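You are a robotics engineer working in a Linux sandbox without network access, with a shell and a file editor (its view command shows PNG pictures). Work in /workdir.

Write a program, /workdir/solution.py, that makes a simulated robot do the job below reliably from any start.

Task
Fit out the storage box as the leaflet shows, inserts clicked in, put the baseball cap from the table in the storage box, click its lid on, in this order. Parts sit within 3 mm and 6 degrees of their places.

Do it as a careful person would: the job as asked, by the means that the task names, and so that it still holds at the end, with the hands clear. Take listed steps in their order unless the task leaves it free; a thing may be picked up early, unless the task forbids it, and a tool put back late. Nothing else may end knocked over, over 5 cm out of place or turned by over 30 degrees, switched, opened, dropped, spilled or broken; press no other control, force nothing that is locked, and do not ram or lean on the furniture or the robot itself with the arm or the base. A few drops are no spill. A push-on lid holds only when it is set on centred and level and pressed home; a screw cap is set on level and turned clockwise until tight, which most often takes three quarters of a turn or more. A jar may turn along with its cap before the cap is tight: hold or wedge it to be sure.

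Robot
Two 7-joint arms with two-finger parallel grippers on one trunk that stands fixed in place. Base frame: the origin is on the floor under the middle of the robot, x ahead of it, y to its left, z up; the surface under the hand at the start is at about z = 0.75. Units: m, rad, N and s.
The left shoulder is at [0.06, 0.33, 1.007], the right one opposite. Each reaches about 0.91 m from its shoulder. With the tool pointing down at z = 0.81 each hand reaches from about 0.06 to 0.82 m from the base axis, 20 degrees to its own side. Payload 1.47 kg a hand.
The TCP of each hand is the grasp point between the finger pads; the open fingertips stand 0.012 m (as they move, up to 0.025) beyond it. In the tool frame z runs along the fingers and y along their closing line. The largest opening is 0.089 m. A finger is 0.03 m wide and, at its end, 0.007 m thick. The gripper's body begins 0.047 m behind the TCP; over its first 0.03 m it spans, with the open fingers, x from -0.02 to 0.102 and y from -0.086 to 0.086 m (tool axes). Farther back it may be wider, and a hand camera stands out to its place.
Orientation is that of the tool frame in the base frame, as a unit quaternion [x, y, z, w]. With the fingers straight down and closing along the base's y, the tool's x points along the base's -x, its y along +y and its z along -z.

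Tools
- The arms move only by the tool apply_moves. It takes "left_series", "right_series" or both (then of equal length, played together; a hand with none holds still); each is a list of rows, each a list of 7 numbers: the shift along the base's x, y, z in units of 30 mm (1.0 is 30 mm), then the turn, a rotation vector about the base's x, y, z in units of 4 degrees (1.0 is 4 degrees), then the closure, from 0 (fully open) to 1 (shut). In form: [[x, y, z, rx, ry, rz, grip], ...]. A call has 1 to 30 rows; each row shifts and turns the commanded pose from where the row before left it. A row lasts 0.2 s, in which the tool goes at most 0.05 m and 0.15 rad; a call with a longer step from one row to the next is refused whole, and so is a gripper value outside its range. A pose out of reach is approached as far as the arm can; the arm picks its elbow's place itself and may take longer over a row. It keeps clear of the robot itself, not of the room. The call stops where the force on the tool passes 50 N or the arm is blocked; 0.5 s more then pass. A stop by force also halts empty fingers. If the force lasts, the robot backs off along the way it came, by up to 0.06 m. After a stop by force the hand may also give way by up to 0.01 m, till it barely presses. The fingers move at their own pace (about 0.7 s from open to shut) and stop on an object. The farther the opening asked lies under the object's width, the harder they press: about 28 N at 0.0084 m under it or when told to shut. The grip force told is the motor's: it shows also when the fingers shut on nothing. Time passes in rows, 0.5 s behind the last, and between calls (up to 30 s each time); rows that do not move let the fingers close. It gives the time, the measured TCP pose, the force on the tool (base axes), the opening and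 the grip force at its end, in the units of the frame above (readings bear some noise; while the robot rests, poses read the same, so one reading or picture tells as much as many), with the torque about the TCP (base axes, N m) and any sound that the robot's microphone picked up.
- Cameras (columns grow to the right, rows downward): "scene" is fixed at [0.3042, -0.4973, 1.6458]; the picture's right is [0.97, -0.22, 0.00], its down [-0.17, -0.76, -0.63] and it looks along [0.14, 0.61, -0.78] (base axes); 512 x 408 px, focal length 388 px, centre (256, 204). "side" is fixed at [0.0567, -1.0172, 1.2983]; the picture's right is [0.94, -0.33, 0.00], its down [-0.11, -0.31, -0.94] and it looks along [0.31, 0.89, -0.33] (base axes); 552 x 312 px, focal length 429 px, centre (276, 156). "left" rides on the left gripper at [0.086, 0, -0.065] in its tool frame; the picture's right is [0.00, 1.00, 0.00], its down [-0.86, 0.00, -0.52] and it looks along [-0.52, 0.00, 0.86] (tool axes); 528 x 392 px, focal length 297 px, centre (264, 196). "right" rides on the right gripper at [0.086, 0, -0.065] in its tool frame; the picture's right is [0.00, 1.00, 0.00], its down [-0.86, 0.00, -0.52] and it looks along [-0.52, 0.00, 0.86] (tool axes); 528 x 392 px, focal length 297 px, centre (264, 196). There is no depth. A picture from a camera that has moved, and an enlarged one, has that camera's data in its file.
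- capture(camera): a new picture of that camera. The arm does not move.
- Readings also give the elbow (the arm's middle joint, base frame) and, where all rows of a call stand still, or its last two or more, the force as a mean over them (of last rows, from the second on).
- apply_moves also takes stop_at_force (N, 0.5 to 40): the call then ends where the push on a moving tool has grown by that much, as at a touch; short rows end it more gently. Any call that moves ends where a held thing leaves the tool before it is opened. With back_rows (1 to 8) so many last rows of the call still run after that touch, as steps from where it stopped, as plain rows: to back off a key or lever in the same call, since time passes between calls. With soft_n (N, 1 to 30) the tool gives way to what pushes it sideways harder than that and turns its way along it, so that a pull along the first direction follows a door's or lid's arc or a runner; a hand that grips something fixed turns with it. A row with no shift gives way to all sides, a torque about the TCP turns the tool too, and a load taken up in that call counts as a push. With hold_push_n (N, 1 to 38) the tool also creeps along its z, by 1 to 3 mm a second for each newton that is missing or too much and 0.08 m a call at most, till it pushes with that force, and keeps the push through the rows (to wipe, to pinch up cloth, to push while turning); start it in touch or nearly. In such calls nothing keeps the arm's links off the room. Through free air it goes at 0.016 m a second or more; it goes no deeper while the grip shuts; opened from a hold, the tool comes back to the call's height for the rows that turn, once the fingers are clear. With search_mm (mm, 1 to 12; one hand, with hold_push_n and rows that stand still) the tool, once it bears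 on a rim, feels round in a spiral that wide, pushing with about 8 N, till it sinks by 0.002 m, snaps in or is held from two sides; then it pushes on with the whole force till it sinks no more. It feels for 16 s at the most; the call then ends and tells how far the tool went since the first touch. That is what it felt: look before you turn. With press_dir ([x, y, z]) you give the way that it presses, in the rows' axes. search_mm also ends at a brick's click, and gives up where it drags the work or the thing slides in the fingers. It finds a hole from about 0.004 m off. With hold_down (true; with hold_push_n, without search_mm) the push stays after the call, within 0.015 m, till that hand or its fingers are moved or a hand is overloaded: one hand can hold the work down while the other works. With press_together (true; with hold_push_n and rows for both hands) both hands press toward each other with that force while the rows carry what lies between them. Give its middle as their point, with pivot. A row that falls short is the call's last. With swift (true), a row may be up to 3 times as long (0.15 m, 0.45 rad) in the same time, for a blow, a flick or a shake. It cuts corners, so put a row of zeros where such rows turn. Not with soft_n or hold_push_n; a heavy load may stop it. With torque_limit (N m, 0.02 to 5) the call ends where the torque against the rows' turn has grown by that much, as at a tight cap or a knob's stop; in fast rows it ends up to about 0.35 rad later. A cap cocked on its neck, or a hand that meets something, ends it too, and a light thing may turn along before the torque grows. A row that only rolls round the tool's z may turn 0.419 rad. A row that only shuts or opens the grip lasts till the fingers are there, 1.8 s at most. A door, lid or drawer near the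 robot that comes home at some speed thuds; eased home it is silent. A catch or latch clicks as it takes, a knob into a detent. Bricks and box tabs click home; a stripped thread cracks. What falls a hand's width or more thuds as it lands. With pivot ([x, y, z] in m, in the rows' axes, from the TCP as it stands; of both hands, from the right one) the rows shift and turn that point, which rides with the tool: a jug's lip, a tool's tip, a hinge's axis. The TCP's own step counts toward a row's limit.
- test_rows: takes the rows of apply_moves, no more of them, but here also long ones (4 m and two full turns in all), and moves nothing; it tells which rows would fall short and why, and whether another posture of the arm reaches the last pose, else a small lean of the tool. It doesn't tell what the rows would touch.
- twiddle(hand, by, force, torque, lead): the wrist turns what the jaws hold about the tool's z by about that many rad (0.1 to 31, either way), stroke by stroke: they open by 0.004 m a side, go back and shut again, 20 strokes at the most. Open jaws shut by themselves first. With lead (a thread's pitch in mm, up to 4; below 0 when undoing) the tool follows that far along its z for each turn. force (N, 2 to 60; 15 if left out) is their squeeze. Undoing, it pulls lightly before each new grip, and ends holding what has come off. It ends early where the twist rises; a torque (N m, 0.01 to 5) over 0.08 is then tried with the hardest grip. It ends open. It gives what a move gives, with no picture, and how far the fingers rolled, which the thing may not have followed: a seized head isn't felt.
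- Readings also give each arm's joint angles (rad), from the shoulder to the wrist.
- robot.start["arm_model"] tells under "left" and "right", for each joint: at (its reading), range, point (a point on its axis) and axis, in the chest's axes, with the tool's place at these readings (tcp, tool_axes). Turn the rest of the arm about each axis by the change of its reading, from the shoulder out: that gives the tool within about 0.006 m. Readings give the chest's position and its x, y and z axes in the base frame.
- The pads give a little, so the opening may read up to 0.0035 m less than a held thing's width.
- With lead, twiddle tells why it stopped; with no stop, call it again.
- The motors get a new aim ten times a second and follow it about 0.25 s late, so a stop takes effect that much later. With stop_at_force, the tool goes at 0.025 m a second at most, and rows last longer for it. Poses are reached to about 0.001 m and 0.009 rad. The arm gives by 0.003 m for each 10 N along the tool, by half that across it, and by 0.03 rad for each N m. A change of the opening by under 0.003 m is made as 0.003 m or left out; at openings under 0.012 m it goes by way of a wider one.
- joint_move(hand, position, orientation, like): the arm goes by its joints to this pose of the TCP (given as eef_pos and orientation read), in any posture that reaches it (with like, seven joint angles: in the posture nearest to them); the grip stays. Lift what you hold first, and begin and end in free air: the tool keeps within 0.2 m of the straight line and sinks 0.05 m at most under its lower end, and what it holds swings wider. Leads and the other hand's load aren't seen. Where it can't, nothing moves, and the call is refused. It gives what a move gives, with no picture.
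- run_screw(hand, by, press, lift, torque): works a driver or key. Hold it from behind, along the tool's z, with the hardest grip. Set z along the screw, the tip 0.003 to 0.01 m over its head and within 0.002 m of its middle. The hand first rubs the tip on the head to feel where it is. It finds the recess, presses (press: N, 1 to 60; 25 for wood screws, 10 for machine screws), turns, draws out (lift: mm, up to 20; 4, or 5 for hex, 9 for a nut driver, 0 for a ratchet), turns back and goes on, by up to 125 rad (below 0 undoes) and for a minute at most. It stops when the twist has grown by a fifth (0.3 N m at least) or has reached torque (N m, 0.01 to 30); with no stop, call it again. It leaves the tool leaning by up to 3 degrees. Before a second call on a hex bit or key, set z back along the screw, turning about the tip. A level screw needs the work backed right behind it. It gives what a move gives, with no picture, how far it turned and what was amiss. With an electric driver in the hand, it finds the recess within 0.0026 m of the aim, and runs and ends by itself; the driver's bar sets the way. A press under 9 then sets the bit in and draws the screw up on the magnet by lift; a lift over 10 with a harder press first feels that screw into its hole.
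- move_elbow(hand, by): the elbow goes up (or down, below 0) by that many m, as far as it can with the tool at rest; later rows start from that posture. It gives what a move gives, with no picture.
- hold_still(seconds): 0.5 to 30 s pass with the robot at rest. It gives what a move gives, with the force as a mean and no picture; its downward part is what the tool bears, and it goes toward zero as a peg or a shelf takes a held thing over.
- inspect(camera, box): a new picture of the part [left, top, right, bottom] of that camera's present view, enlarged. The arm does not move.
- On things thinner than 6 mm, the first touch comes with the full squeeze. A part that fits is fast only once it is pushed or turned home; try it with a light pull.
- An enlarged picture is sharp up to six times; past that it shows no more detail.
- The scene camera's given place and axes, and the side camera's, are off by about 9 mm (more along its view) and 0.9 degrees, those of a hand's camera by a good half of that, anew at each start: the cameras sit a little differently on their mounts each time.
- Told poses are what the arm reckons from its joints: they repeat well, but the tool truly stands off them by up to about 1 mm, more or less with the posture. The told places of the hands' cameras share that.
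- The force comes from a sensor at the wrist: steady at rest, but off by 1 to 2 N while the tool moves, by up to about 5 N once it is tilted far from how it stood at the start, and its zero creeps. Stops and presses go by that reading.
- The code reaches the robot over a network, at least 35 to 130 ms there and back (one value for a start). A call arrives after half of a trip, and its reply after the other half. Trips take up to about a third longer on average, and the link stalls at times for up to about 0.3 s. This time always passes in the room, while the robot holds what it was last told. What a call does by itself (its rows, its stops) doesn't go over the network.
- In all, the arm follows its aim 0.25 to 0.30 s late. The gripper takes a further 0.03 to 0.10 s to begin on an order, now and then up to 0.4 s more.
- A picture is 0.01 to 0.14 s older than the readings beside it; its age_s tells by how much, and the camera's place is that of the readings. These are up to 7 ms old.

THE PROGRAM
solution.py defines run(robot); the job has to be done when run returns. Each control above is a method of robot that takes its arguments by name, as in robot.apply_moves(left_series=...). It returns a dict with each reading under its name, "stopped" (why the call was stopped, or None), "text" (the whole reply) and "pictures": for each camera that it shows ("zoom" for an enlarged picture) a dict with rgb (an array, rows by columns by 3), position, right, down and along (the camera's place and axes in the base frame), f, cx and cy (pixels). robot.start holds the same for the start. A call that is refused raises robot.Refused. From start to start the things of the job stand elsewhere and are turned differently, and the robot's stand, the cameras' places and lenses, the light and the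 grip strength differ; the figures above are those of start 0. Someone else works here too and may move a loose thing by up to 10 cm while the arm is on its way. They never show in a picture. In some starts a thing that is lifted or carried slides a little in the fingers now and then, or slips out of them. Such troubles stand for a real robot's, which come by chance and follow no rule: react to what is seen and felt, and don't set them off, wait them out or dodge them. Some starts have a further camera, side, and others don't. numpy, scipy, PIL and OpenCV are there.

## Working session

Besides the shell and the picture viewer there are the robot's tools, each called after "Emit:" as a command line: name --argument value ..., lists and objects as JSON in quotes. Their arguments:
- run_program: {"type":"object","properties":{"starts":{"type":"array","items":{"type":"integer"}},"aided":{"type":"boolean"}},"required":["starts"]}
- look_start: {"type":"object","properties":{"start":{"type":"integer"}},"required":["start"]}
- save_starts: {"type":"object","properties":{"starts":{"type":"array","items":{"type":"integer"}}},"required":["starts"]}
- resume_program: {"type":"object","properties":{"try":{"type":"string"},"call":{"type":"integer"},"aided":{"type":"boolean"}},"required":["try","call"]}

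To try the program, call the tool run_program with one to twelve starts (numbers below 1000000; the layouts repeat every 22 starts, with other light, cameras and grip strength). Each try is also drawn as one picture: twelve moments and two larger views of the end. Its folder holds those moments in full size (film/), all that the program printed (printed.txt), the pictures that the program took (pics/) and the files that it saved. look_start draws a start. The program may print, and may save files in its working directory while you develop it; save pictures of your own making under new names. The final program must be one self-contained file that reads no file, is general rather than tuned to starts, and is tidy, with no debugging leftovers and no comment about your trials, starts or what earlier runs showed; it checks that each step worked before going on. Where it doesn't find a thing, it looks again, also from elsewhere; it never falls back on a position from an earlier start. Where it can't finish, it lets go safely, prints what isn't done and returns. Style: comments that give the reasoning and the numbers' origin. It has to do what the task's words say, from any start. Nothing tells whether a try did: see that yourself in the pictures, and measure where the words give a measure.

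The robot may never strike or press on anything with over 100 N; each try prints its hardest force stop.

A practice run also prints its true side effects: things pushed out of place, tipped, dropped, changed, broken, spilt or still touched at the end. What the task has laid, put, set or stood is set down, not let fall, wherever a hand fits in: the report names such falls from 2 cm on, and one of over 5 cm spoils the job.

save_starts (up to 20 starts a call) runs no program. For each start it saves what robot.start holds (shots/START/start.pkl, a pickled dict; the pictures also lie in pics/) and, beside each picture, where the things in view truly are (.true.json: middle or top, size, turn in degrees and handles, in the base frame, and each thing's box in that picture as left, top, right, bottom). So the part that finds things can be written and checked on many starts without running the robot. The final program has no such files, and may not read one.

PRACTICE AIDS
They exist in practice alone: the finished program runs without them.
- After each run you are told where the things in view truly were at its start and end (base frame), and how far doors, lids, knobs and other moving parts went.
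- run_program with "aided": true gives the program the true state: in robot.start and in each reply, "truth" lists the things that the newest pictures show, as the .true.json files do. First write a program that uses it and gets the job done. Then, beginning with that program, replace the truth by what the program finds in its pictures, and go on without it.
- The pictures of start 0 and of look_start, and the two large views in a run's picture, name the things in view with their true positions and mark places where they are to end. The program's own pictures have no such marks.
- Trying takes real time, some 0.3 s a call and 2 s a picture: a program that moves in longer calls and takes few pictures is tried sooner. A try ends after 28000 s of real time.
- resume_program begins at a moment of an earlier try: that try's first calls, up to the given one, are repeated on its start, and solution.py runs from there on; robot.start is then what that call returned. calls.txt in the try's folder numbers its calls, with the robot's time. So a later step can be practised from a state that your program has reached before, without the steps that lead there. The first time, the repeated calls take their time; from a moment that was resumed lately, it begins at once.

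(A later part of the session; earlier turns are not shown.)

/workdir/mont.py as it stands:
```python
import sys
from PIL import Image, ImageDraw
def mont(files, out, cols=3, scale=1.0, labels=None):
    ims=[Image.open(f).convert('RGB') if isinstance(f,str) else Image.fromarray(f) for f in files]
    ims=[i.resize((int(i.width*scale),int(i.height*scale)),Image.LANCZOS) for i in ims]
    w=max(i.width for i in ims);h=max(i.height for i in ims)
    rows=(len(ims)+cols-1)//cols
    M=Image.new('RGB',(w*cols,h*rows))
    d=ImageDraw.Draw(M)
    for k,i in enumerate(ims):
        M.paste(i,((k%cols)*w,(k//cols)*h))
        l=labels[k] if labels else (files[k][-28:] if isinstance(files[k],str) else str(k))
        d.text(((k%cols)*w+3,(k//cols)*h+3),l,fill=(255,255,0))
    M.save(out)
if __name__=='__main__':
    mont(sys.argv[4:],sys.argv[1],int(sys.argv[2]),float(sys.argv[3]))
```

View /workdir/v/a.png

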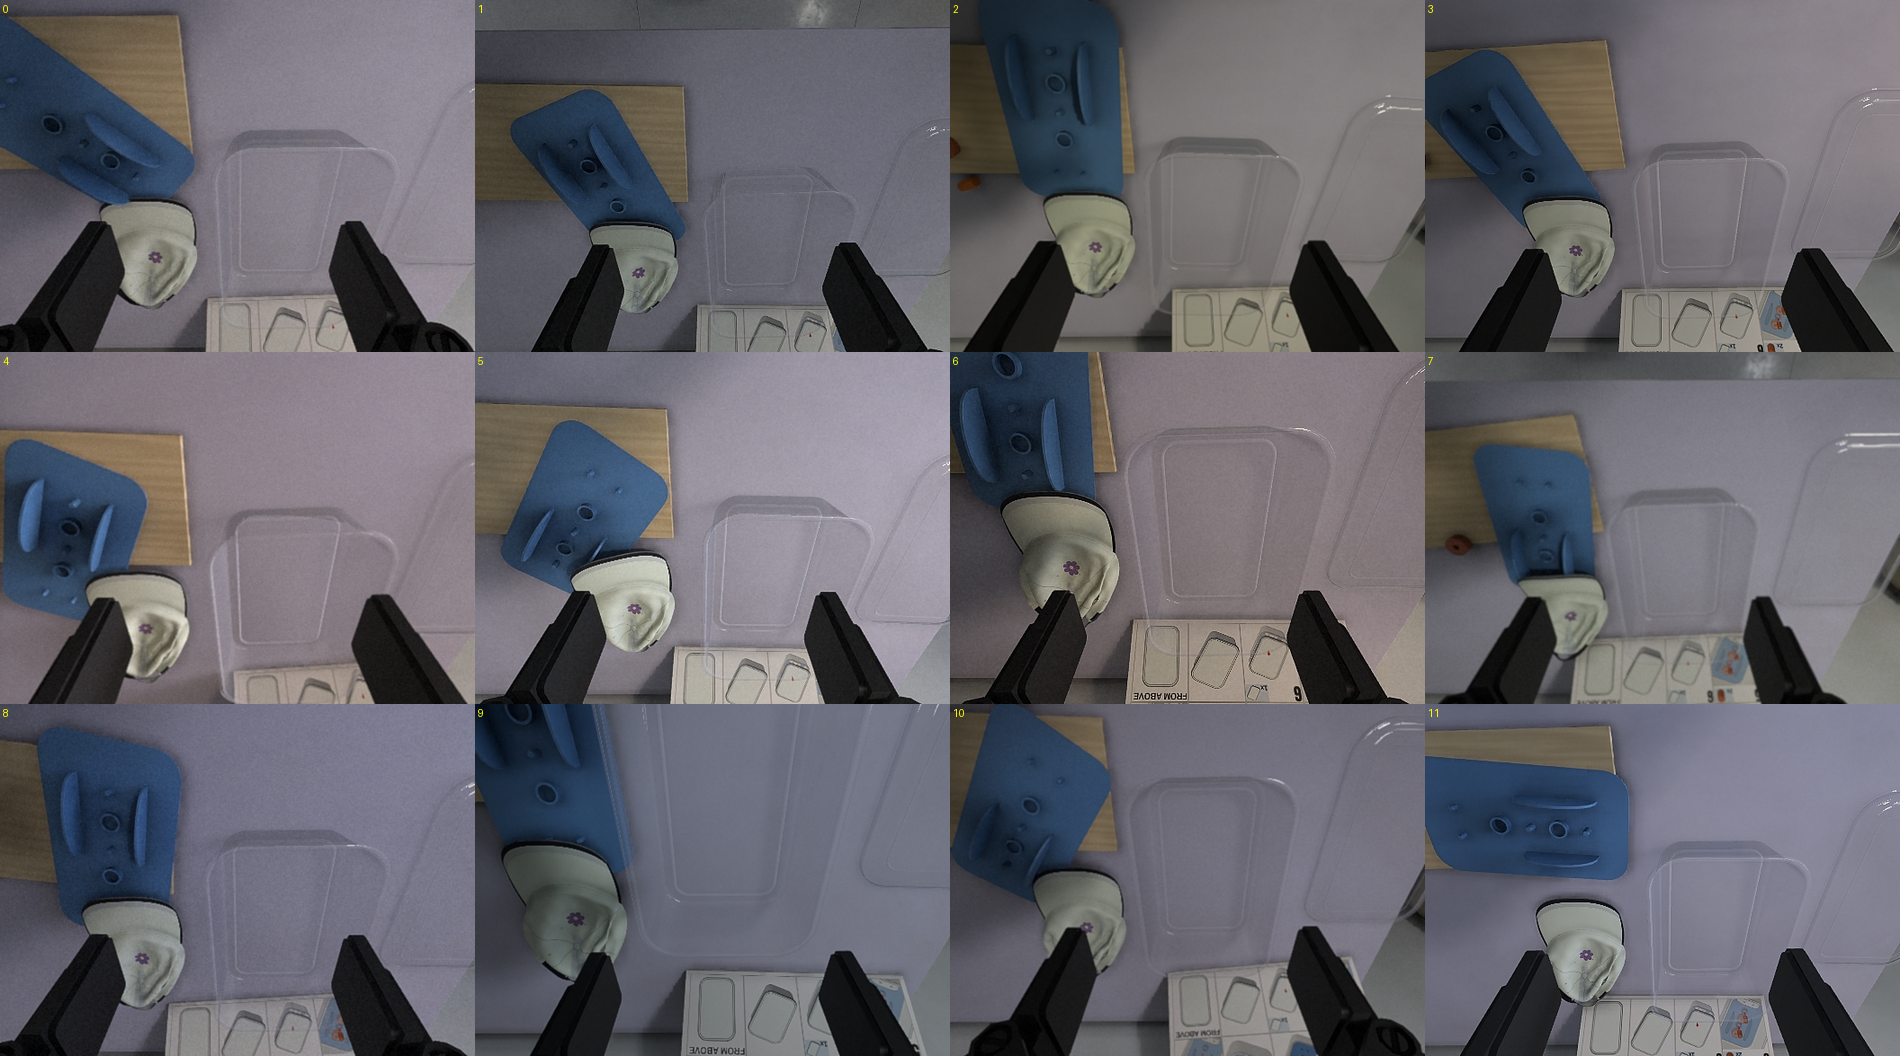

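```bash
cd /workdir; cat > kin.py <<'E'
import numpy as np, pickle
from scipy.spatial.transform import Rotation as Rot
def rodr(a,t):
    K=np.array([[0,-a[2],a[1]],[a[2],0,-a[0]],[-a[1],a[0],0]])
    return np.eye(3)+np.sin(t)*K+(1-np.cos(t))*K@K
class Kin:
    def __init__(s,st,h):
        m=st['arm_model'][h]
        s.at=np.array(m['at']);s.rng=np.array(m['range']);s.pt=np.array(m['point'])+st['chest position']
        s.ax=np.array(m['axis']);s.ax/=np.linalg.norm(s.ax,axis=1)[:,None]
        s.tcp=np.array(m['tcp'])+st['chest position'];s.R=np.array(m['tool_axes']).T
    def fk(s,q):
        R=np.eye(3);t=np.zeros(3);P=[];A=[]
        for i in range(7):
            P.append(R@s.pt[i]+t);A.append(R@s.ax[i])
            Ri=rodr(s.ax[i],q[i]-s.at[i])
            t=t+R@(s.pt[i]-Ri@s.pt[i]);R=R@Ri
        return R@s.tcp+t,R@s.R,np.array(P),np.array(A)
    def ik(s,p,R,q0,margin=0.05,it=100):
        q=np.array(q0,float)
        for k in range(it):
            t,Rt,P,A=s.fk(q)
            e=np.r_[p-t,0.3*Rot.from_matrix(R@Rt.T).as_rotvec()]
            if np.linalg.norm(e)<2e-4: break
            J=np.r_[np.cross(A,t-P).T,0.3*A.T]
            d=J.T@np.linalg.solve(J@J.T+1e-4*np.eye(6),e)
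            d*=min(1,0.3/np.abs(d).max())
            q=np.clip(q+d,s.rng[:,0]+margin,s.rng[:,1]-margin)
        return q,np.linalg.norm(e)
def frame(z,x):
    z=np.array(z,float);z/=np.linalg.norm(z);x=np.array(x,float);x-=z*(x@z);x/=np.linalg.norm(x)
    return np.c_[x,np.cross(z,x),z]
if __name__=='__main__':
    st=pickle.load(open('shots/0/start.pkl','rb'))
    K=Kin(st,'left')
    np.set_printoptions(precision=2,suppress=True,linewidth=150)
    print(K.fk(np.zeros(7))[0],K.fk(np.zeros(7))[1],K.fk(np.zeros(7))[2],K.fk(np.zeros(7))[3])
    rng=np.random.default_rng(0)
    def best(p,R):
        out=[]
        for k in range(25):
            q,e=K.ik(np.array(p),R,K.at if k==0 else rng.uniform(K.rng[:,0],K.rng[:,1]))
            if e<1e-3: out.append(q)
        return out
    for p in ([0.6,0.82,0.76],[0.5,0.82,0.76],[0.45,0.82,0.76],[0.6,0.62,0.76],[0.4,0.72,0.76]):
        for az in (-90,-60,-45,-30,0):
            z=[np.cos(np.radians(az)),np.sin(np.radians(az)),0]
            res=[]
            for sg in (1,-1):
                R=frame(z,sg*np.cross([0,0,1],z))
                res.append(len(best(p,R)))
            print(p,az,res)
E
python3 kin.py
```

```text
[-0.04  0.33  1.89] [[-1.  0. -0.]
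 [-0. -1.  0.]
 [-0.  0.  1.]] [[ 0.06  0.33  1.01]
 [ 0.06  0.33  1.01]
 [ 0.06  0.33  1.3 ]
 [ 0.11  0.33  1.3 ]
 [ 0.03  0.33  1.64]
 [ 0.03  0.33  1.64]
 [-0.04  0.33  1.74]] [[ 0.  0. -1.]
 [ 0.  1.  0.]
 [ 0. -0. -1.]
 [-0.  1. -0.]
 [ 0. -0. -1.]
 [ 0.  1. -0.]
 [ 0. -0. -1.]]
[0.6, 0.82, 0.76] -90 [0, 0]
[0.6, 0.82, 0.76] -60 [0, 0]
[0.6, 0.82, 0.76] -45 [0, 0]
[0.6, 0.82, 0.76] -30 [0, 0]
[0.6, 0.82, 0.76] 0 [6, 7]
[0.5, 0.82, 0.76] -90 [0, 0]
[0.5, 0.82, 0.76] -60 [0, 0]
[0.5, 0.82, 0.76] -45 [0, 0]
[0.5, 0.82, 0.76] -30 [10, 4]
[0.5, 0.82, 0.76] 0 [7, 6]
[0.45, 0.82, 0.76] -90 [0, 0]
[0.45, 0.82, 0.76] -60 [0, 0]
[0.45, 0.82, 0.76] -45 [0, 0]
[0.45, 0.82, 0.76] -30 [9, 1]
[0.45, 0.82, 0.76] 0 [9, 9]
[0.6, 0.62, 0.76] -90 [0, 0]
[0.6, 0.62, 0.76] -60 [8, 6]
[0.6, 0.62, 0.76] -45 [10, 4]
[0.6, 0.62, 0.76] -30 [6, 3]
[0.6, 0.62, 0.76] 0 [13, 7]
[0.4, 0.72, 0.76] -90 [0, 0]
[0.4, 0.72, 0.76] -60 [10, 3]
[0.4, 0.72, 0.76] -45 [10, 3]
[0.4, 0.72, 0.76] -30 [7, 11]
[0.4, 0.72, 0.76] 0 [9, 9]
```

```bash
cd /workdir; python3 - <<'E'
import pickle,numpy as np,cv2,json
from mont import mont
def ortho(c,z,x0,x1,y0,y1,res=0.002):
    xs=np.arange(x1,x0,-res);ys=np.arange(y1,y0,-res)
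    X,Y=np.meshgrid(xs,ys,indexing='ij')
    d=np.stack([X,Y,np.full_like(X,z)],-1)-c['position']
    w=d@c['along']
    u=c['cx']+c['f']*(d@c['right'])/w;v=c['cy']+c['f']*(d@c['down'])/w
    im=cv2.remap(c['rgb'],(u-.5).astype('f4'),(v-.5).astype('f4'),cv2.INTER_LINEAR)
    for x in np.arange(np.ceil(x0*10)/10,x1,0.1):
        r=int((x1-x)/res);im[r,::6]=(255,255,0);cv2.putText(im,'%.1f'%x,(2,r),0,0.35,(255,255,0))
    for y in np.arange(np.ceil(y0*10)/10,y1,0.1):
        r=int((y1-y)/res);im[::6,r]=(255,255,0);cv2.putText(im,'%.1f'%y,(r,10),0,0.35,(255,255,0))
    return im
ims=[]
for s in (1,5,7,8):
    st=pickle.load(open(f'shots/{s}/start.pkl','rb'))
    ims.append(ortho(st['pictures']['scene'],0.75,-0.25,1.15,-0.8,1.0,0.0022))
mont(ims,'v/a.png',2,1)
E
```

```text
(no output)
```

View /workdir/v/a.png

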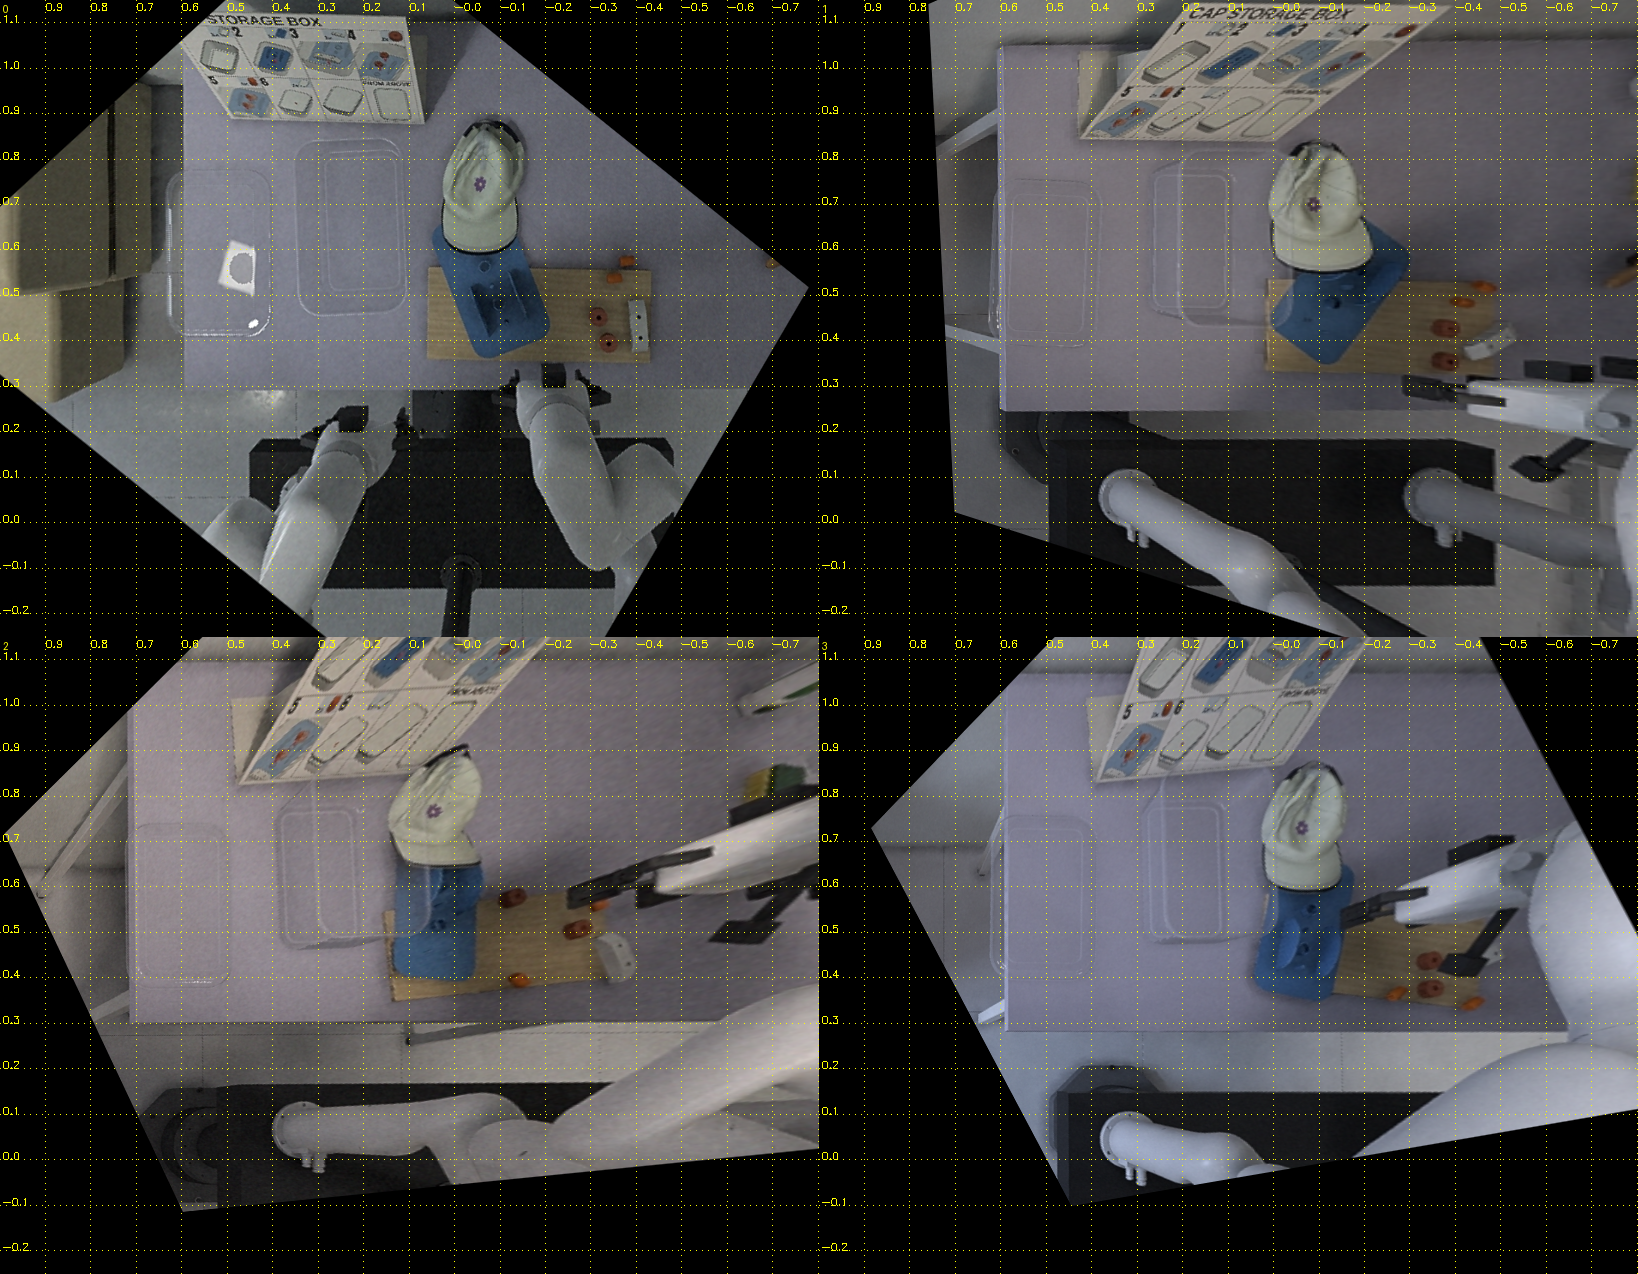

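```bash
cd /workdir
cat > lib0.py <<'E'
import numpy as np, pickle
from scipy.spatial.transform import Rotation as Rot

def toolR(yaw, pitch=0.0, roll=0.0):
    return (Rot.from_euler('z',yaw,degrees=True)*Rot.from_euler('y',-pitch,degrees=True)*Rot.from_euler('x',roll,degrees=True)*Rot.from_quat([0,1,0,0]))
def frame(z,x):
    z=np.array(z,float);z/=np.linalg.norm(z);x=np.array(x,float);x=x-z*(x@z);x/=np.linalg.norm(x)
    return Rot.from_matrix(np.c_[x,np.cross(z,x),z])
def proj(c,P):
    d=np.array(P)-c['position']
    z=d@c['along']
    return c['cx']+c['f']*(d@c['right'])/z, c['cy']+c['f']*(d@c['down'])/z
class R:
    def __init__(s,robot):
        s.r=robot; s.last=robot.start; s.grip={'left':0,'right':0}; s.log=[]
        s.truth={}
        s.note(robot.start)
    def note(s,a):
        for t in a.get('truth') or []:
            if 'centre' in t: s.truth[t['name']]=t
    def pose(s,h):
        return np.array(s.last[h+'_eef_pos']),Rot.from_quat(s.last[h+'_orientation'])
    def say(s,h,tag=''):
        a=s.last
        extra={k:v for k,v in a.items() if 'sound' in k or 'heard' in k}
        print(tag,'t',a['time_s'],a[h+'_eef_pos'],'F',a[h+'_ft_force'],'M',a[h+'_moment'],'gap',a[h+'_finger_gap'],a[h+'_grasp_force'],(a['stopped'] or '')[:110],extra or '')
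    def rows(s,h,rows,**kw):
        s.last=s.r.apply_moves(**{h+'_series':rows},**kw)
        return s.last
    def move(s,h,p,q=None,step=0.04,settle=0,rstep=0.13,**kw):
        p0,q0=s.pose(h)
        q=q if q is not None else q0
        d=np.array(p)-p0; rv=(q*q0.inv()).as_rotvec()
        n=int(max(1,np.ceil(np.linalg.norm(d)/step),np.ceil(np.linalg.norm(rv)/rstep)))
        rows=[list(d/n/0.03)+list(np.degrees(rv)/n/4)+[s.grip[h]]]*n+[[0]*6+[s.grip[h]]]*settle
        while rows:
            s.rows(h,rows[:30],**kw); rows=rows[30:]
            if s.last['stopped']: break
        if s.last['stopped'] or np.linalg.norm(s.pose(h)[0]-p)>0.004: s.say(h,'!! '+str(np.round(p,3)))
        return s.last
    def exact(s,h,p,q=None,**kw):
        q=q if q is not None else s.pose(h)[1]
        s.move(h,p,q,settle=2,**kw); return s.move(h,p,q,settle=1)
    def rel(s,h,d,**kw):
        return s.move(h,s.pose(h)[0]+d,**kw)
    def setgrip(s,h,g):
        s.grip[h]=g; return s.rows(h,[[0]*6+[g]])
    def cap(s,cam,tag='',box=None):
        a=s.r.capture(camera=cam) if box is None else s.r.inspect(camera=cam,box=[int(b) for b in box])
        c=dict(a['pictures'][cam if box is None else 'zoom'])
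        c.update(cam=cam,tag=tag,read={k:v for k,v in a.items() if k not in('pictures','text')},last={k:v for k,v in s.last.items() if k not in('pictures','text')})
        s.log.append(c); s.note(a); return c
    def zoom(s,c,P,w,tag=''):
        u,v=proj(c,P)
        H,W=c['rgb'].shape[:2]
        h=w*H/W
        u=np.clip(u,w/2,W-w/2);v=np.clip(v,h/2,H-h/2)
        return s.cap(c['cam'],tag,[u-w/2,v-h/2,u+w/2,v+h/2])
    def save(s):
        pickle.dump(dict(start=s.r.start,log=s.log),open('log.pkl','wb'))
def aim(P,dist,yaw,tilt):
    """tool pose whose camera looks at P from dist; tilt = camera axis from vertical"""
    q=toolR(yaw,tilt-31.1)
    al=q.apply([-0.517,0,0.856]); cam=np.array(P)-dist*al
    return cam-q.apply([0.086,0,-0.065]),q
E
cp lib0.py solution.py; cat >> solution.py <<'E'
def run(robot):
    r=R(robot)
    S=np.array(r.truth['crown support']['centre']); S[2]=0.76
    B=np.array(r.truth['storage box']['centre'])
    print(robot.capture(camera='left').keys())
    r.move('right',[0.35,-0.5,1.1])
    h='left'
    for yaw,tilt,d in ((0,0,0.3),(0,30,0.3),(60,30,0.28),(120,25,0.3),(180,25,0.3),(180,0,0.26),(240,30,0.3),(290,30,0.3),(200,10,0.33),(100,5,0.33),(20,45,0.3)):
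        r.move(h,*aim(S,d,yaw,tilt),settle=4)
        r.cap(h,'S')
    r.cap(h,'F',[20,200,260,380]);r.cap(h,'F',[270,200,510,380])
    for yaw,tilt,d in ((0,15,0.42),(20,30,0.35),(90,10,0.4)):
        r.move(h,*aim(B,d,yaw,tilt),settle=4)
        r.cap(h,'B')
    L=B+[-0.05,0.31,-0.04]
    for yaw,tilt,d in ((90,10,0.36),(20,10,0.36),(20,35,0.3)):
        r.move(h,*aim(L,d,yaw,tilt),settle=4)
        r.cap(h,'L')
    r.cap(h,'F',[20,200,260,380]);r.cap(h,'F',[270,200,510,380])
    r.save()
E
```

```text
(no output)
```

Emit:
run_program --starts '[11,12,13,15,19]' --aided true

```text
start 11: the program ran to its end; ended at 56 s after 40 calls; force stops 0; side effects: none; picture: runs/007_start11/film.png
truly, at the start (base frame, m): storage box middle [0.649, 0.302, 0.8], turned -90.0 degrees; crown support middle [0.458, 0.009, 0.779], turned -5.0 degrees; brim rest middle [0.398, -0.324, 0.768], turned -39.0 degrees; cedar ring middle [0.364, -0.216, 0.766], turned -89.0 degrees; drying capsule middle [0.52, -0.326, 0.768], turned 12.0 degrees; cedar ring middle [0.434, -0.214, 0.766], turned -89.0 degrees; drying capsule middle [0.479, -0.264, 0.768], turned -70.0 degrees; baseball cap middle [0.759, 0.046, 0.764], its own corners [[0.622, 0.127, 0.753], [0.624, -0.02, 0.752], [0.838, -0.03, 0.77], [0.834, 0.101, 0.756]], 72% lying open; storage box top [0.649, 0.302, 0.753], turned -90.0 degrees; box lid middle [0.597, 0.616, 0.758], turned -92.0 degrees; cap storage board middle [0.432, -0.089, 0.754], turned -89.0 degrees
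truly, at the end (base frame, m): storage box middle [0.649, 0.302, 0.8], turned -90.0 degrees; crown support middle [0.458, 0.009, 0.779], turned -5.0 degrees; brim rest middle [0.398, -0.324, 0.768], turned -39.0 degrees; cedar ring middle [0.364, -0.216, 0.766], turned -89.0 degrees; drying capsule middle [0.52, -0.326, 0.768], turned 12.0 degrees; cedar ring middle [0.434, -0.214, 0.766], turned -89.0 degrees; drying capsule middle [0.479, -0.264, 0.768], turned -70.0 degrees; baseball cap middle [0.759, 0.046, 0.764], its own corners [[0.622, 0.127, 0.753], [0.624, -0.02, 0.752], [0.838, -0.03, 0.77], [0.834, 0.101, 0.756]], 72% lying open; storage box top [0.649, 0.302, 0.753], turned -90.0 degrees; box lid middle [0.597, 0.616, 0.758], turned -92.0 degrees
dict_keys(['stopped', 'text', 'taken', 'truth', 'pictures'])
!! [0.605 0.302 1.119] t 41.8 [0.6003, 0.2961, 1.1157] F [0.2, -1.0, 0.3] M [0.13, 0.02, -0.04] gap 0.0888 0.2  
!! [0.593 0.61  1.023] t 52.3 [0.5962, 0.607, 1.0236] F [-1.2, 1.1, 0.8] M [-0.11, -0.16, 0.07] gap 0.0888 0.0

start 12: the program ran to its end; ended at 61 s after 40 calls; force stops 0; side effects: none; picture: runs/007_start12/film.png
truly, at the start (base frame, m): storage box middle [0.563, 0.208, 0.8], turned -88.0 degrees; crown support middle [0.349, -0.089, 0.779], turned 3.0 degrees; brim rest middle [0.329, -0.372, 0.768], turned 3.0 degrees; cedar ring middle [0.266, -0.303, 0.766], turned -66.0 degrees; drying capsule middle [0.409, -0.406, 0.768], turned 170.0 degrees; cedar ring middle [0.36, -0.296, 0.766], turned -87.0 degrees; drying capsule middle [0.433, -0.33, 0.768], turned 160.0 degrees; baseball cap middle [0.659, -0.054, 0.764], its own corners [[0.522, 0.027, 0.753], [0.524, -0.12, 0.752], [0.738,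 -0.13, 0.77], [0.734, 0.001, 0.755]], 73% lying open; storage box top [0.563, 0.208, 0.753], turned -88.0 degrees; box lid middle [0.5, 0.52, 0.758], turned -90.0 degrees; cap storage board middle [0.354, -0.171, 0.754], turned -87.0 degrees
truly, at the end (base frame, m): storage box middle [0.563, 0.208, 0.8], turned -88.0 degrees; crown support middle [0.349, -0.089, 0.779], turned 3.0 degrees; brim rest middle [0.329, -0.372, 0.768], turned 3.0 degrees; cedar ring middle [0.266, -0.303, 0.766], turned -66.0 degrees; drying capsule middle [0.409, -0.406, 0.768], turned 170.0 degrees; cedar ring middle [0.36, -0.296, 0.766], turned -87.0 degrees; drying capsule middle [0.433, -0.33, 0.768], turned 160.0 degrees; baseball cap middle [0.659, -0.054, 0.764], its own corners [[0.522, 0.027, 0.753], [0.524, -0.12, 0.752], [0.738, -0.13, 0.77], [0.734, 0.001, 0.755]], 73% lying open; storage box top [0.563, 0.208, 0.753], turned -88.0 degrees; box lid middle [0.5, 0.52, 0.758], turned -90.0 degrees; cap brush middle [0.509, -0.728, 0.766], turned -62.0 degrees
dict_keys(['stopped', 'text', 'taken', 'truth', 'pictures'])

start 13: the program ran to its end; ended at 57 s after 40 calls; force stops 0; side effects: none; picture: runs/007_start13/film.png
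truly, at the start (base frame, m): storage box middle [0.613, 0.258, 0.8], turned -88.0 degrees; crown support middle [0.418, -0.041, 0.779], turned 1.0 degrees; brim rest middle [0.345, -0.329, 0.768], turned 170.0 degrees; cedar ring middle [0.356, -0.236, 0.766], turned -57.0 degrees; drying capsule middle [0.509, -0.342, 0.768], turned 127.0 degrees; cedar ring middle [0.42, -0.248, 0.766], turned -89.0 degrees; drying capsule middle [0.485, -0.286, 0.768], turned -143.0 degrees; baseball cap middle [0.709, -0.004, 0.764], its own corners [[0.572, 0.077, 0.753], [0.574, -0.07, 0.752], [0.788, -0.08, 0.77], [0.784, 0.051, 0.755]], 73% lying open; storage box top [0.613, 0.258, 0.753], turned -88.0 degrees; box lid middle [0.55, 0.57, 0.758], turned -90.0 degrees; cap storage board middle [0.418, -0.123, 0.754], turned -89.0 degrees
truly, at the end (base frame, m): storage box middle [0.613, 0.258, 0.8], turned -88.0 degrees; crown support middle [0.418, -0.041, 0.779], turned 1.0 degrees; brim rest middle [0.345, -0.329, 0.768], turned 170.0 degrees; cedar ring middle [0.356, -0.236, 0.766], turned -57.0 degrees; drying capsule middle [0.509, -0.342, 0.768], turned 127.0 degrees; cedar ring middle [0.42, -0.248, 0.766], turned -89.0 degrees; drying capsule middle [0.485, -0.286, 0.768], turned -143.0 degrees; baseball cap middle [0.709, -0.004, 0.764], its own corners [[0.572, 0.077, 0.753], [0.574, -0.07, 0.752], [0.788, -0.08, 0.77], [0.784, 0.051, 0.755]], 73% lying open; storage box top [0.613, 0.258, 0.753], turned -88.0 degrees; box lid middle [0.55, 0.57, 0.758], turned -90.0 degrees; cap brush middle [0.559, -0.678, 0.766], turned -62.0 degrees
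dict_keys(['stopped', 'text', 'taken', 'truth', 'pictures'])

start 15: the program ran to its end; ended at 58 s after 40 calls; force stops 0; side effects: none; picture: runs/007_start15/film.png
truly, at the start (base frame, m): storage box middle [0.613, 0.308, 0.8], turned -88.0 degrees; crown support middle [0.366, 0.017, 0.779], turned 1.0 degrees; brim rest middle [0.346, -0.323, 0.768], turned 145.0 degrees; cedar ring middle [0.472, -0.308, 0.766], turned -108.0 degrees; drying capsule middle [0.384, -0.219, 0.768], turned -176.0 degrees; cedar ring middle [0.323, -0.183, 0.766], turned 173.0 degrees; drying capsule middle [0.537, -0.171, 0.76], turned -18.0 degrees; baseball cap middle [0.709, 0.046, 0.764], its own corners [[0.572, 0.127, 0.753], [0.574, -0.02, 0.752], [0.788, -0.03, 0.77], [0.784, 0.101, 0.755]], 73% lying open; storage box top [0.613, 0.308, 0.753], turned -88.0 degrees; box lid middle [0.55, 0.62, 0.758], turned -90.0 degrees; cap storage board middle [0.415, -0.085, 0.754], turned -90.0 degrees
truly, at the end (base frame, m): storage box middle [0.613, 0.308, 0.8], turned -88.0 degrees; crown support middle [0.366, 0.017, 0.779], turned 1.0 degrees; brim rest middle [0.346, -0.323, 0.768], turned 145.0 degrees; cedar ring middle [0.472, -0.308, 0.766], turned -108.0 degrees; drying capsule middle [0.384, -0.219, 0.768], turned -176.0 degrees; cedar ring middle [0.323, -0.183, 0.766], turned 173.0 degrees; drying capsule middle [0.537, -0.171, 0.76], turned -18.0 degrees; baseball cap middle [0.709, 0.046, 0.764], its own corners [[0.572, 0.127, 0.753], [0.574, -0.02, 0.752], [0.788, -0.03, 0.77], [0.784, 0.101, 0.755]], 73% lying open; storage box top [0.613, 0.308, 0.753], turned -88.0 degrees; box lid middle [0.55, 0.62, 0.758],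 turned -90.0 degrees; cap brush middle [0.559, -0.628, 0.766], turned -62.0 degrees
dict_keys(['stopped', 'text', 'taken', 'truth', 'pictures'])

start 19: the program ran to its end; ended at 58 s after 40 calls; force stops 0; side effects: none; picture: runs/007_start19/film.png
truly, at the start (base frame, m): storage box middle [0.663, 0.258, 0.8], turned -88.0 degrees; crown support middle [0.497, -0.036, 0.779], turned -2.0 degrees; brim rest middle [0.389, -0.367, 0.768], turned 24.0 degrees; cedar ring middle [0.395, -0.26, 0.766], turned -90.0 degrees; drying capsule middle [0.344, -0.151, 0.76], turned 163.0 degrees; cedar ring middle [0.448, -0.261, 0.766], turned -3.0 degrees; drying capsule middle [0.65, -0.351, 0.76], turned -25.0 degrees; baseball cap middle [0.759, -0.004, 0.764], its own corners [[0.622, 0.077, 0.753], [0.624, -0.07, 0.752], [0.838, -0.08, 0.77], [0.834, 0.051, 0.755]], 73% lying open; storage box top [0.663, 0.258, 0.753], turned -88.0 degrees; box lid middle [0.6, 0.57, 0.758], turned -90.0 degrees; cap storage board middle [0.465, -0.135, 0.754], turned -90.0 degrees
truly, at the end (base frame, m): storage box middle [0.663, 0.258, 0.8], turned -88.0 degrees; crown support middle [0.497, -0.036, 0.779], turned -2.0 degrees; brim rest middle [0.389, -0.367, 0.768], turned 24.0 degrees; cedar ring middle [0.395, -0.26, 0.766], turned -90.0 degrees; drying capsule middle [0.344, -0.151, 0.76], turned 163.0 degrees; cedar ring middle [0.448, -0.261, 0.766], turned -3.0 degrees; drying capsule middle [0.65, -0.351, 0.76], turned -25.0 degrees; baseball cap middle [0.759, -0.004, 0.764], its own corners [[0.622, 0.077, 0.753], [0.624, -0.07, 0.752], [0.838, -0.08, 0.77], [0.834, 0.051, 0.755]], 73% lying open; storage box top [0.663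, 0.258, 0.753], turned -88.0 degrees; box lid middle [0.6, 0.57, 0.758], turned -90.0 degrees
dict_keys(['stopped', 'text', 'taken', 'truth', 'pictures'])
!! [ 0.537 -0.036  0.96 ] t 6.0 [0.5291, -0.016, 0.9687] F [-0.2, -0.3, 0.7] M [0.03, -0.05, -0.03] gap 0.0888 0.0  
!! [0.619 0.258 1.119] t 43.1 [0.6054, 0.2398, 1.1081] F [0.1, -0.2, 0.4] M [0.04, 0.0, -0.01] gap 0.0888 0.1  
!! [0.607 0.566 1.023] t 54.3 [0.6108, 0.5625, 1.0216] F [0.2, 0.4, -0.1] M [-0.04, 0.05, -0.01] gap 0.0888 0.1
```

```bash
cd /workdir; python3 - <<'E'
import pickle,numpy as np
from scipy.spatial.transform import Rotation as Rot
from mont import mont
np.set_printoptions(precision=2,suppress=True,linewidth=150)
D=pickle.load(open('runs/007_start11/log.pkl','rb'))
from kin import Kin
K=Kin(D['start'],'left')
for c in D['log']:
    a=c['last'];R=Rot.from_quat(a['left_orientation']).as_matrix()
    Rc=np.c_[c['right'],c['down'],c['along']]
    t,Rt,_,_=K.fk(np.array(a['left_joint angles']))
    print(c['tag'],1000*R.T@(c['position']-a['left_eef_pos']),1000*(R.T@c['along']),'fk',1000*(t-a['left_eef_pos']),np.array(a['left_joint angles']))
mont([c['rgb'] for c in D['log'][:20]],'v/a.png',5,0.75)
E
```

```text
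S [ 85.52  -1.03 -65.77] [-516.37    1.77  856.38] fk [-0.14  0.16 -0.26] [ 3.05 -1.12 -1.75  1.03 -0.64  1.97 -2.12]
S [ 85.46  -1.13 -65.14] [-517.38    0.81  855.84] fk [ 0.36 -0.42  0.27] [ 2.52 -0.85 -1.4   2.01 -0.83  1.41 -1.75]
S [ 86.63  -0.78 -64.81] [-516.94    0.78  855.98] fk [ 0.11 -0.09 -0.19] [ 2.78 -0.67 -1.73  1.84 -0.69  1.25 -0.84]
S [ 87.77  -0.38 -65.01] [-517.84    1.61  855.43] fk [-0.38  0.18 -0.68] [ 2.79 -0.53 -1.89  1.8  -0.54  1.1   0.02]
S [ 87.32   1.02 -64.98] [-518.3    -1.42  855.13] fk [-0.11 -0.1   0.43] [ 2.81 -0.43 -2.    1.81 -0.52  1.11  0.98]
S [ 87.34   0.99 -64.83] [-517.82   -0.57  855.51] fk [ 0.07  0.13 -0.  ] [ 2.68  0.33 -1.86  2.45 -0.23  0.43  1.05]
S [ 85.85   0.95 -65.27] [-516.64   -1.33  856.26] fk [-0.77  0.59 -0.75] [ 1.66  0.33 -1.22  1.91  0.33  1.13  1.36]
S [ 85.42   0.58 -65.14] [-516.5    -1.99  856.24] fk [0.23 0.18 0.17] [ 2.15  0.39 -1.67  2.08  0.41  1.15  2.2 ]
S [ 87.24   0.92 -64.8 ] [-518.62   -1.09  855.  ] fk [0.42 0.69 0.09] [ 2.28  0.19 -1.55  2.03 -0.17  0.95  1.2 ]
S [ 87.63  -0.5  -64.63] [-517.58   -0.67  855.65] fk [-0.05  0.24  0.29] [ 2.63  0.21 -2.16  2.19  0.71  0.91 -1.32]
S [ 85.7   -1.14 -65.07] [-516.44    0.45  856.23] fk [0.2  0.19 0.16] [ 2.68  0.16 -1.73  2.21 -0.09  0.89 -1.78]
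F [ 85.7   -1.14 -65.07] [-516.42    0.45  856.33] fk [0.2  0.19 0.16] [ 2.68  0.16 -1.73  2.21 -0.09  0.89 -1.78]
F [ 85.7   -1.14 -65.07] [-516.33    0.48  856.31] fk [0.2  0.19 0.16] [ 2.68  0.16 -1.73  2.21 -0.09  0.89 -1.78]
B [ 85.89  -0.7  -65.38] [-517.03    0.69  856.06] fk [-0.16  0.36 -0.45] [ 3.01 -0.86 -2.26  0.38 -0.63  2.28 -2.9 ]
B [ 85.8   -0.87 -65.26] [-516.41   -0.34  856.31] fk [-0.4   0.22 -0.29] [ 2.06 -0.57 -1.59  1.67 -0.56  1.5  -2.27]
B [ 87.41  -0.94 -64.88] [-517.89    1.27  855.43] fk [0.23 0.43 0.21] [ 2.4  -0.68 -1.98  1.11 -0.27  1.59 -1.31]
L [ 87.65  -0.88 -64.54] [-518.66    1.28  855.02] fk [-0.25  0.5  -0.15] [ 2.11 -0.91 -2.09  0.84 -0.41  1.8  -1.83]
L [ 86.59  -0.91 -64.86] [-515.62    0.4   856.89] fk [ 0.44 -0.02 -0.48] [ 2.38 -1.05 -2.19  0.38 -0.51  2.06 -2.13]
L [ 85.6   -0.97 -65.16] [-516.71    0.1   856.11] fk [0.13 0.32 0.26] [ 1.45 -0.7  -1.66  1.86 -0.76  1.23 -2.78]
F [ 85.6   -0.97 -65.16] [-516.71    0.1   856.11] fk [0.13 0.32 0.26] [ 1.45 -0.7  -1.66  1.86 -0.76  1.23 -2.78]
F [ 85.6   -0.97 -65.16] [-516.71    0.1   856.11] fk [0.13 0.32 0.26] [ 1.45 -0.7  -1.66  1.86 -0.76  1.23 -2.78]
```

View /workdir/v/a.png

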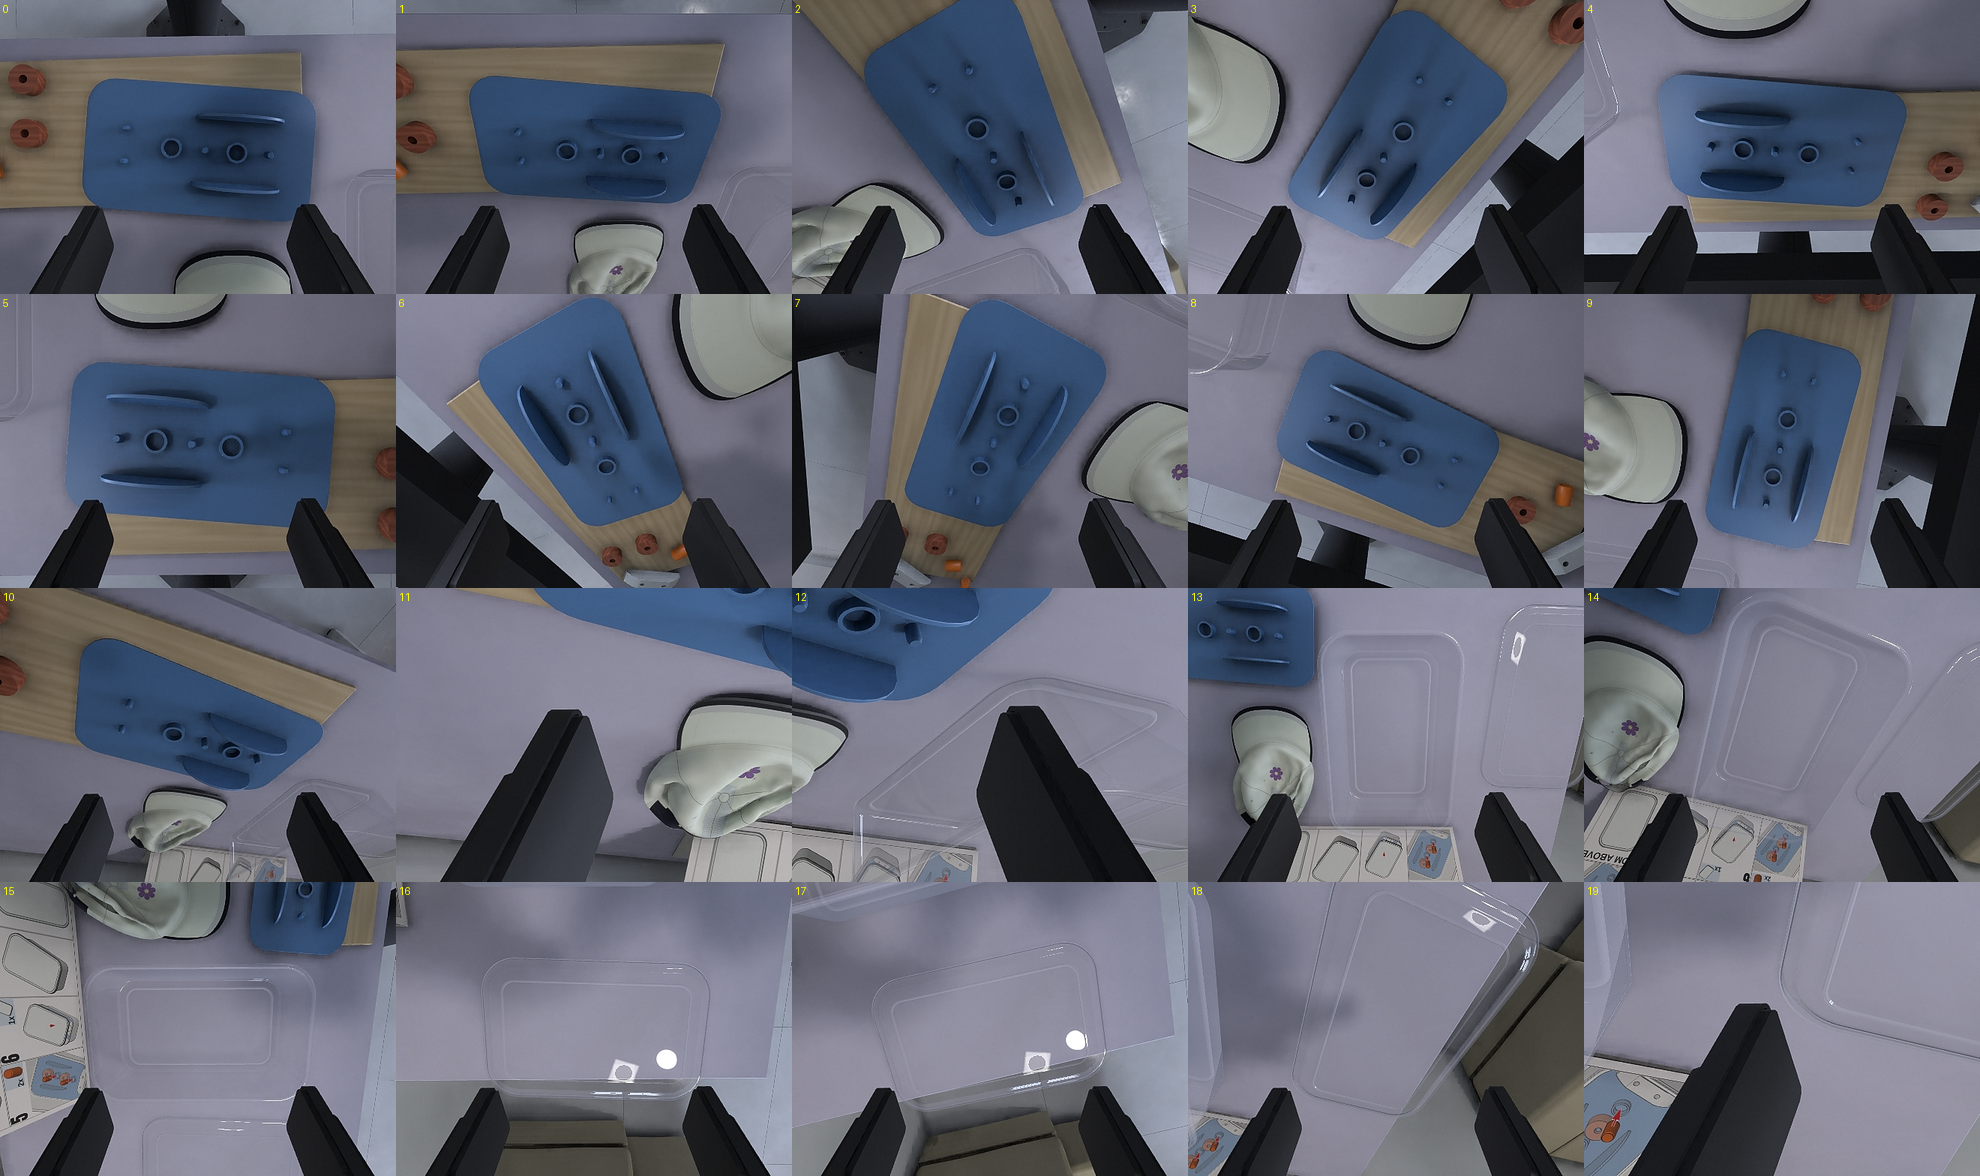

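```bash
cd /workdir
cat >> lib0.py <<'E'
def rodr(a,t):
    K=np.array([[0,-a[2],a[1]],[a[2],0,-a[0]],[-a[1],a[0],0]])
    return np.eye(3)+np.sin(t)*K+(1-np.cos(t))*K@K
class Kin:
    def __init__(s,st,h):
        m=st['arm_model'][h]
        s.at=np.array(m['at']);s.rng=np.array(m['range']);s.pt=np.array(m['point'])+st['chest position']
        s.ax=np.array(m['axis']);s.ax/=np.linalg.norm(s.ax,axis=1)[:,None]
        s.tcp=np.array(m['tcp'])+st['chest position'];s.R=np.array(m['tool_axes']).T
    def fk(s,q):
        R=np.eye(3);t=np.zeros(3);P=[];A=[]
        for i in range(7):
            P.append(R@s.pt[i]+t);A.append(R@s.ax[i])
            Ri=rodr(s.ax[i],q[i]-s.at[i])
            t=t+R@(s.pt[i]-Ri@s.pt[i]);R=R@Ri
        return R@s.tcp+t,R@s.R,np.array(P),np.array(A)
    def ik(s,p,R,q0,margin=0.05,it=100):
        q=np.array(q0,float)
        for k in range(it):
            t,Rt,P,A=s.fk(q)
            e=np.r_[p-t,0.3*Rot.from_matrix(R@Rt.T).as_rotvec()]
            if np.linalg.norm(e)<2e-4: break
            J=np.r_[np.cross(A,t-P).T,0.3*A.T]
            d=J.T@np.linalg.solve(J@J.T+1e-4*np.eye(6),e)
            d*=min(1,0.3/np.abs(d).max())
            q=np.clip(q+d,s.rng[:,0]+margin,s.rng[:,1]-margin)
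        return q,np.linalg.norm(e)
E
python3 - <<'E'
from lib0 import *
np.set_printoptions(precision=2,suppress=True,linewidth=150)
st=pickle.load(open('shots/0/start.pkl','rb'))
K=Kin(st,'left')
rng=np.random.default_rng(0)
for az,p in ((-25,[0.55,0.82,0.76]),(-25,[0.6,0.5,0.87]),(-45,[0.55,0.62,0.76]),(-25,[0.36,0.72,0.76]),(-25,[0.41,0.4,0.87])):
    z=[np.cos(np.radians(az)),np.sin(np.radians(az)),0]
    Rr=frame(z,np.cross([0,0,1],z)).as_matrix()
    print(az,p);out=[]
    for k in range(30):
        q0=np.array([-0.8,0.5,0,1,0,0,0])+rng.normal(size=7)*[0.3,0.3,0.3,0.3,1.5,1,1.5]
        q,e=K.ik(np.array(p),Rr,q0)
        if e<1e-3: out.append((K.fk(q)[2][3][2],q,K.fk(q)[2][3]))
    seen=set()
    for o in sorted(out,key=lambda o:-o[0]):
        key=(o[1][4]>0,o[1][5]>0,o[1][6]>0)
        if key in seen: continue
        seen.add(key);print('  ',o[1],o[2])
E
```

```text
-25 [0.55, 0.82, 0.76]
   [-1.19  1.43  0.08  0.91  1.48  1.55 -0.77] [0.17 0.6  1.  ]
-25 [0.6, 0.5, 0.87]
   [-0.75  0.54  0.06  2.22  1.97  1.38 -1.23] [0.21 0.46 1.23]
   [-0.91  1.05  0.2   1.89 -1.28 -1.34  1.72] [0.24 0.54 1.11]
   [ 0.63  1.63 -1.25  2.33 -3.    2.16 -0.23] [0.32 0.2  0.97]
   [-1.73  1.89  1.43  1.73  3.   -0.41  2.92] [0.07 0.61 0.91]
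   [-1.97  1.9   1.26  2.3  -0.52  0.05  0.07] [0.  0.6 0.9]
-45 [0.55, 0.62, 0.76]
   [-0.89  1.14 -0.13  1.49  1.49  1.75 -1.07] [0.24 0.56 1.08]
   [-0.1   1.97 -1.35  1.58 -3.    2.52 -0.34] [0.32 0.41 0.88]
-25 [0.36, 0.72, 0.76]
   [-1.45  1.    0.02  1.76  1.28  1.66 -1.2 ] [0.09 0.6  1.12]
   [-1.5   1.62  0.2   0.96 -2.   -1.61  2.16] [0.09 0.62 0.94]
   [-2.52  1.88  1.19  1.85 -0.24  1.01 -0.31] [-0.13  0.53  0.9 ]
-25 [0.41, 0.4, 0.87]
   [-0.82  0.21 -0.12  2.87  1.77  1.58 -1.51] [0.13 0.42 1.28]
   [-0.99  0.92  0.06  2.68 -1.39 -1.61  1.11] [0.21 0.55 1.14]
   [-2.21 -1.54  2.27  2.98 -2.63  2.51 -0.23] [0.27 0.12 0.98]
```

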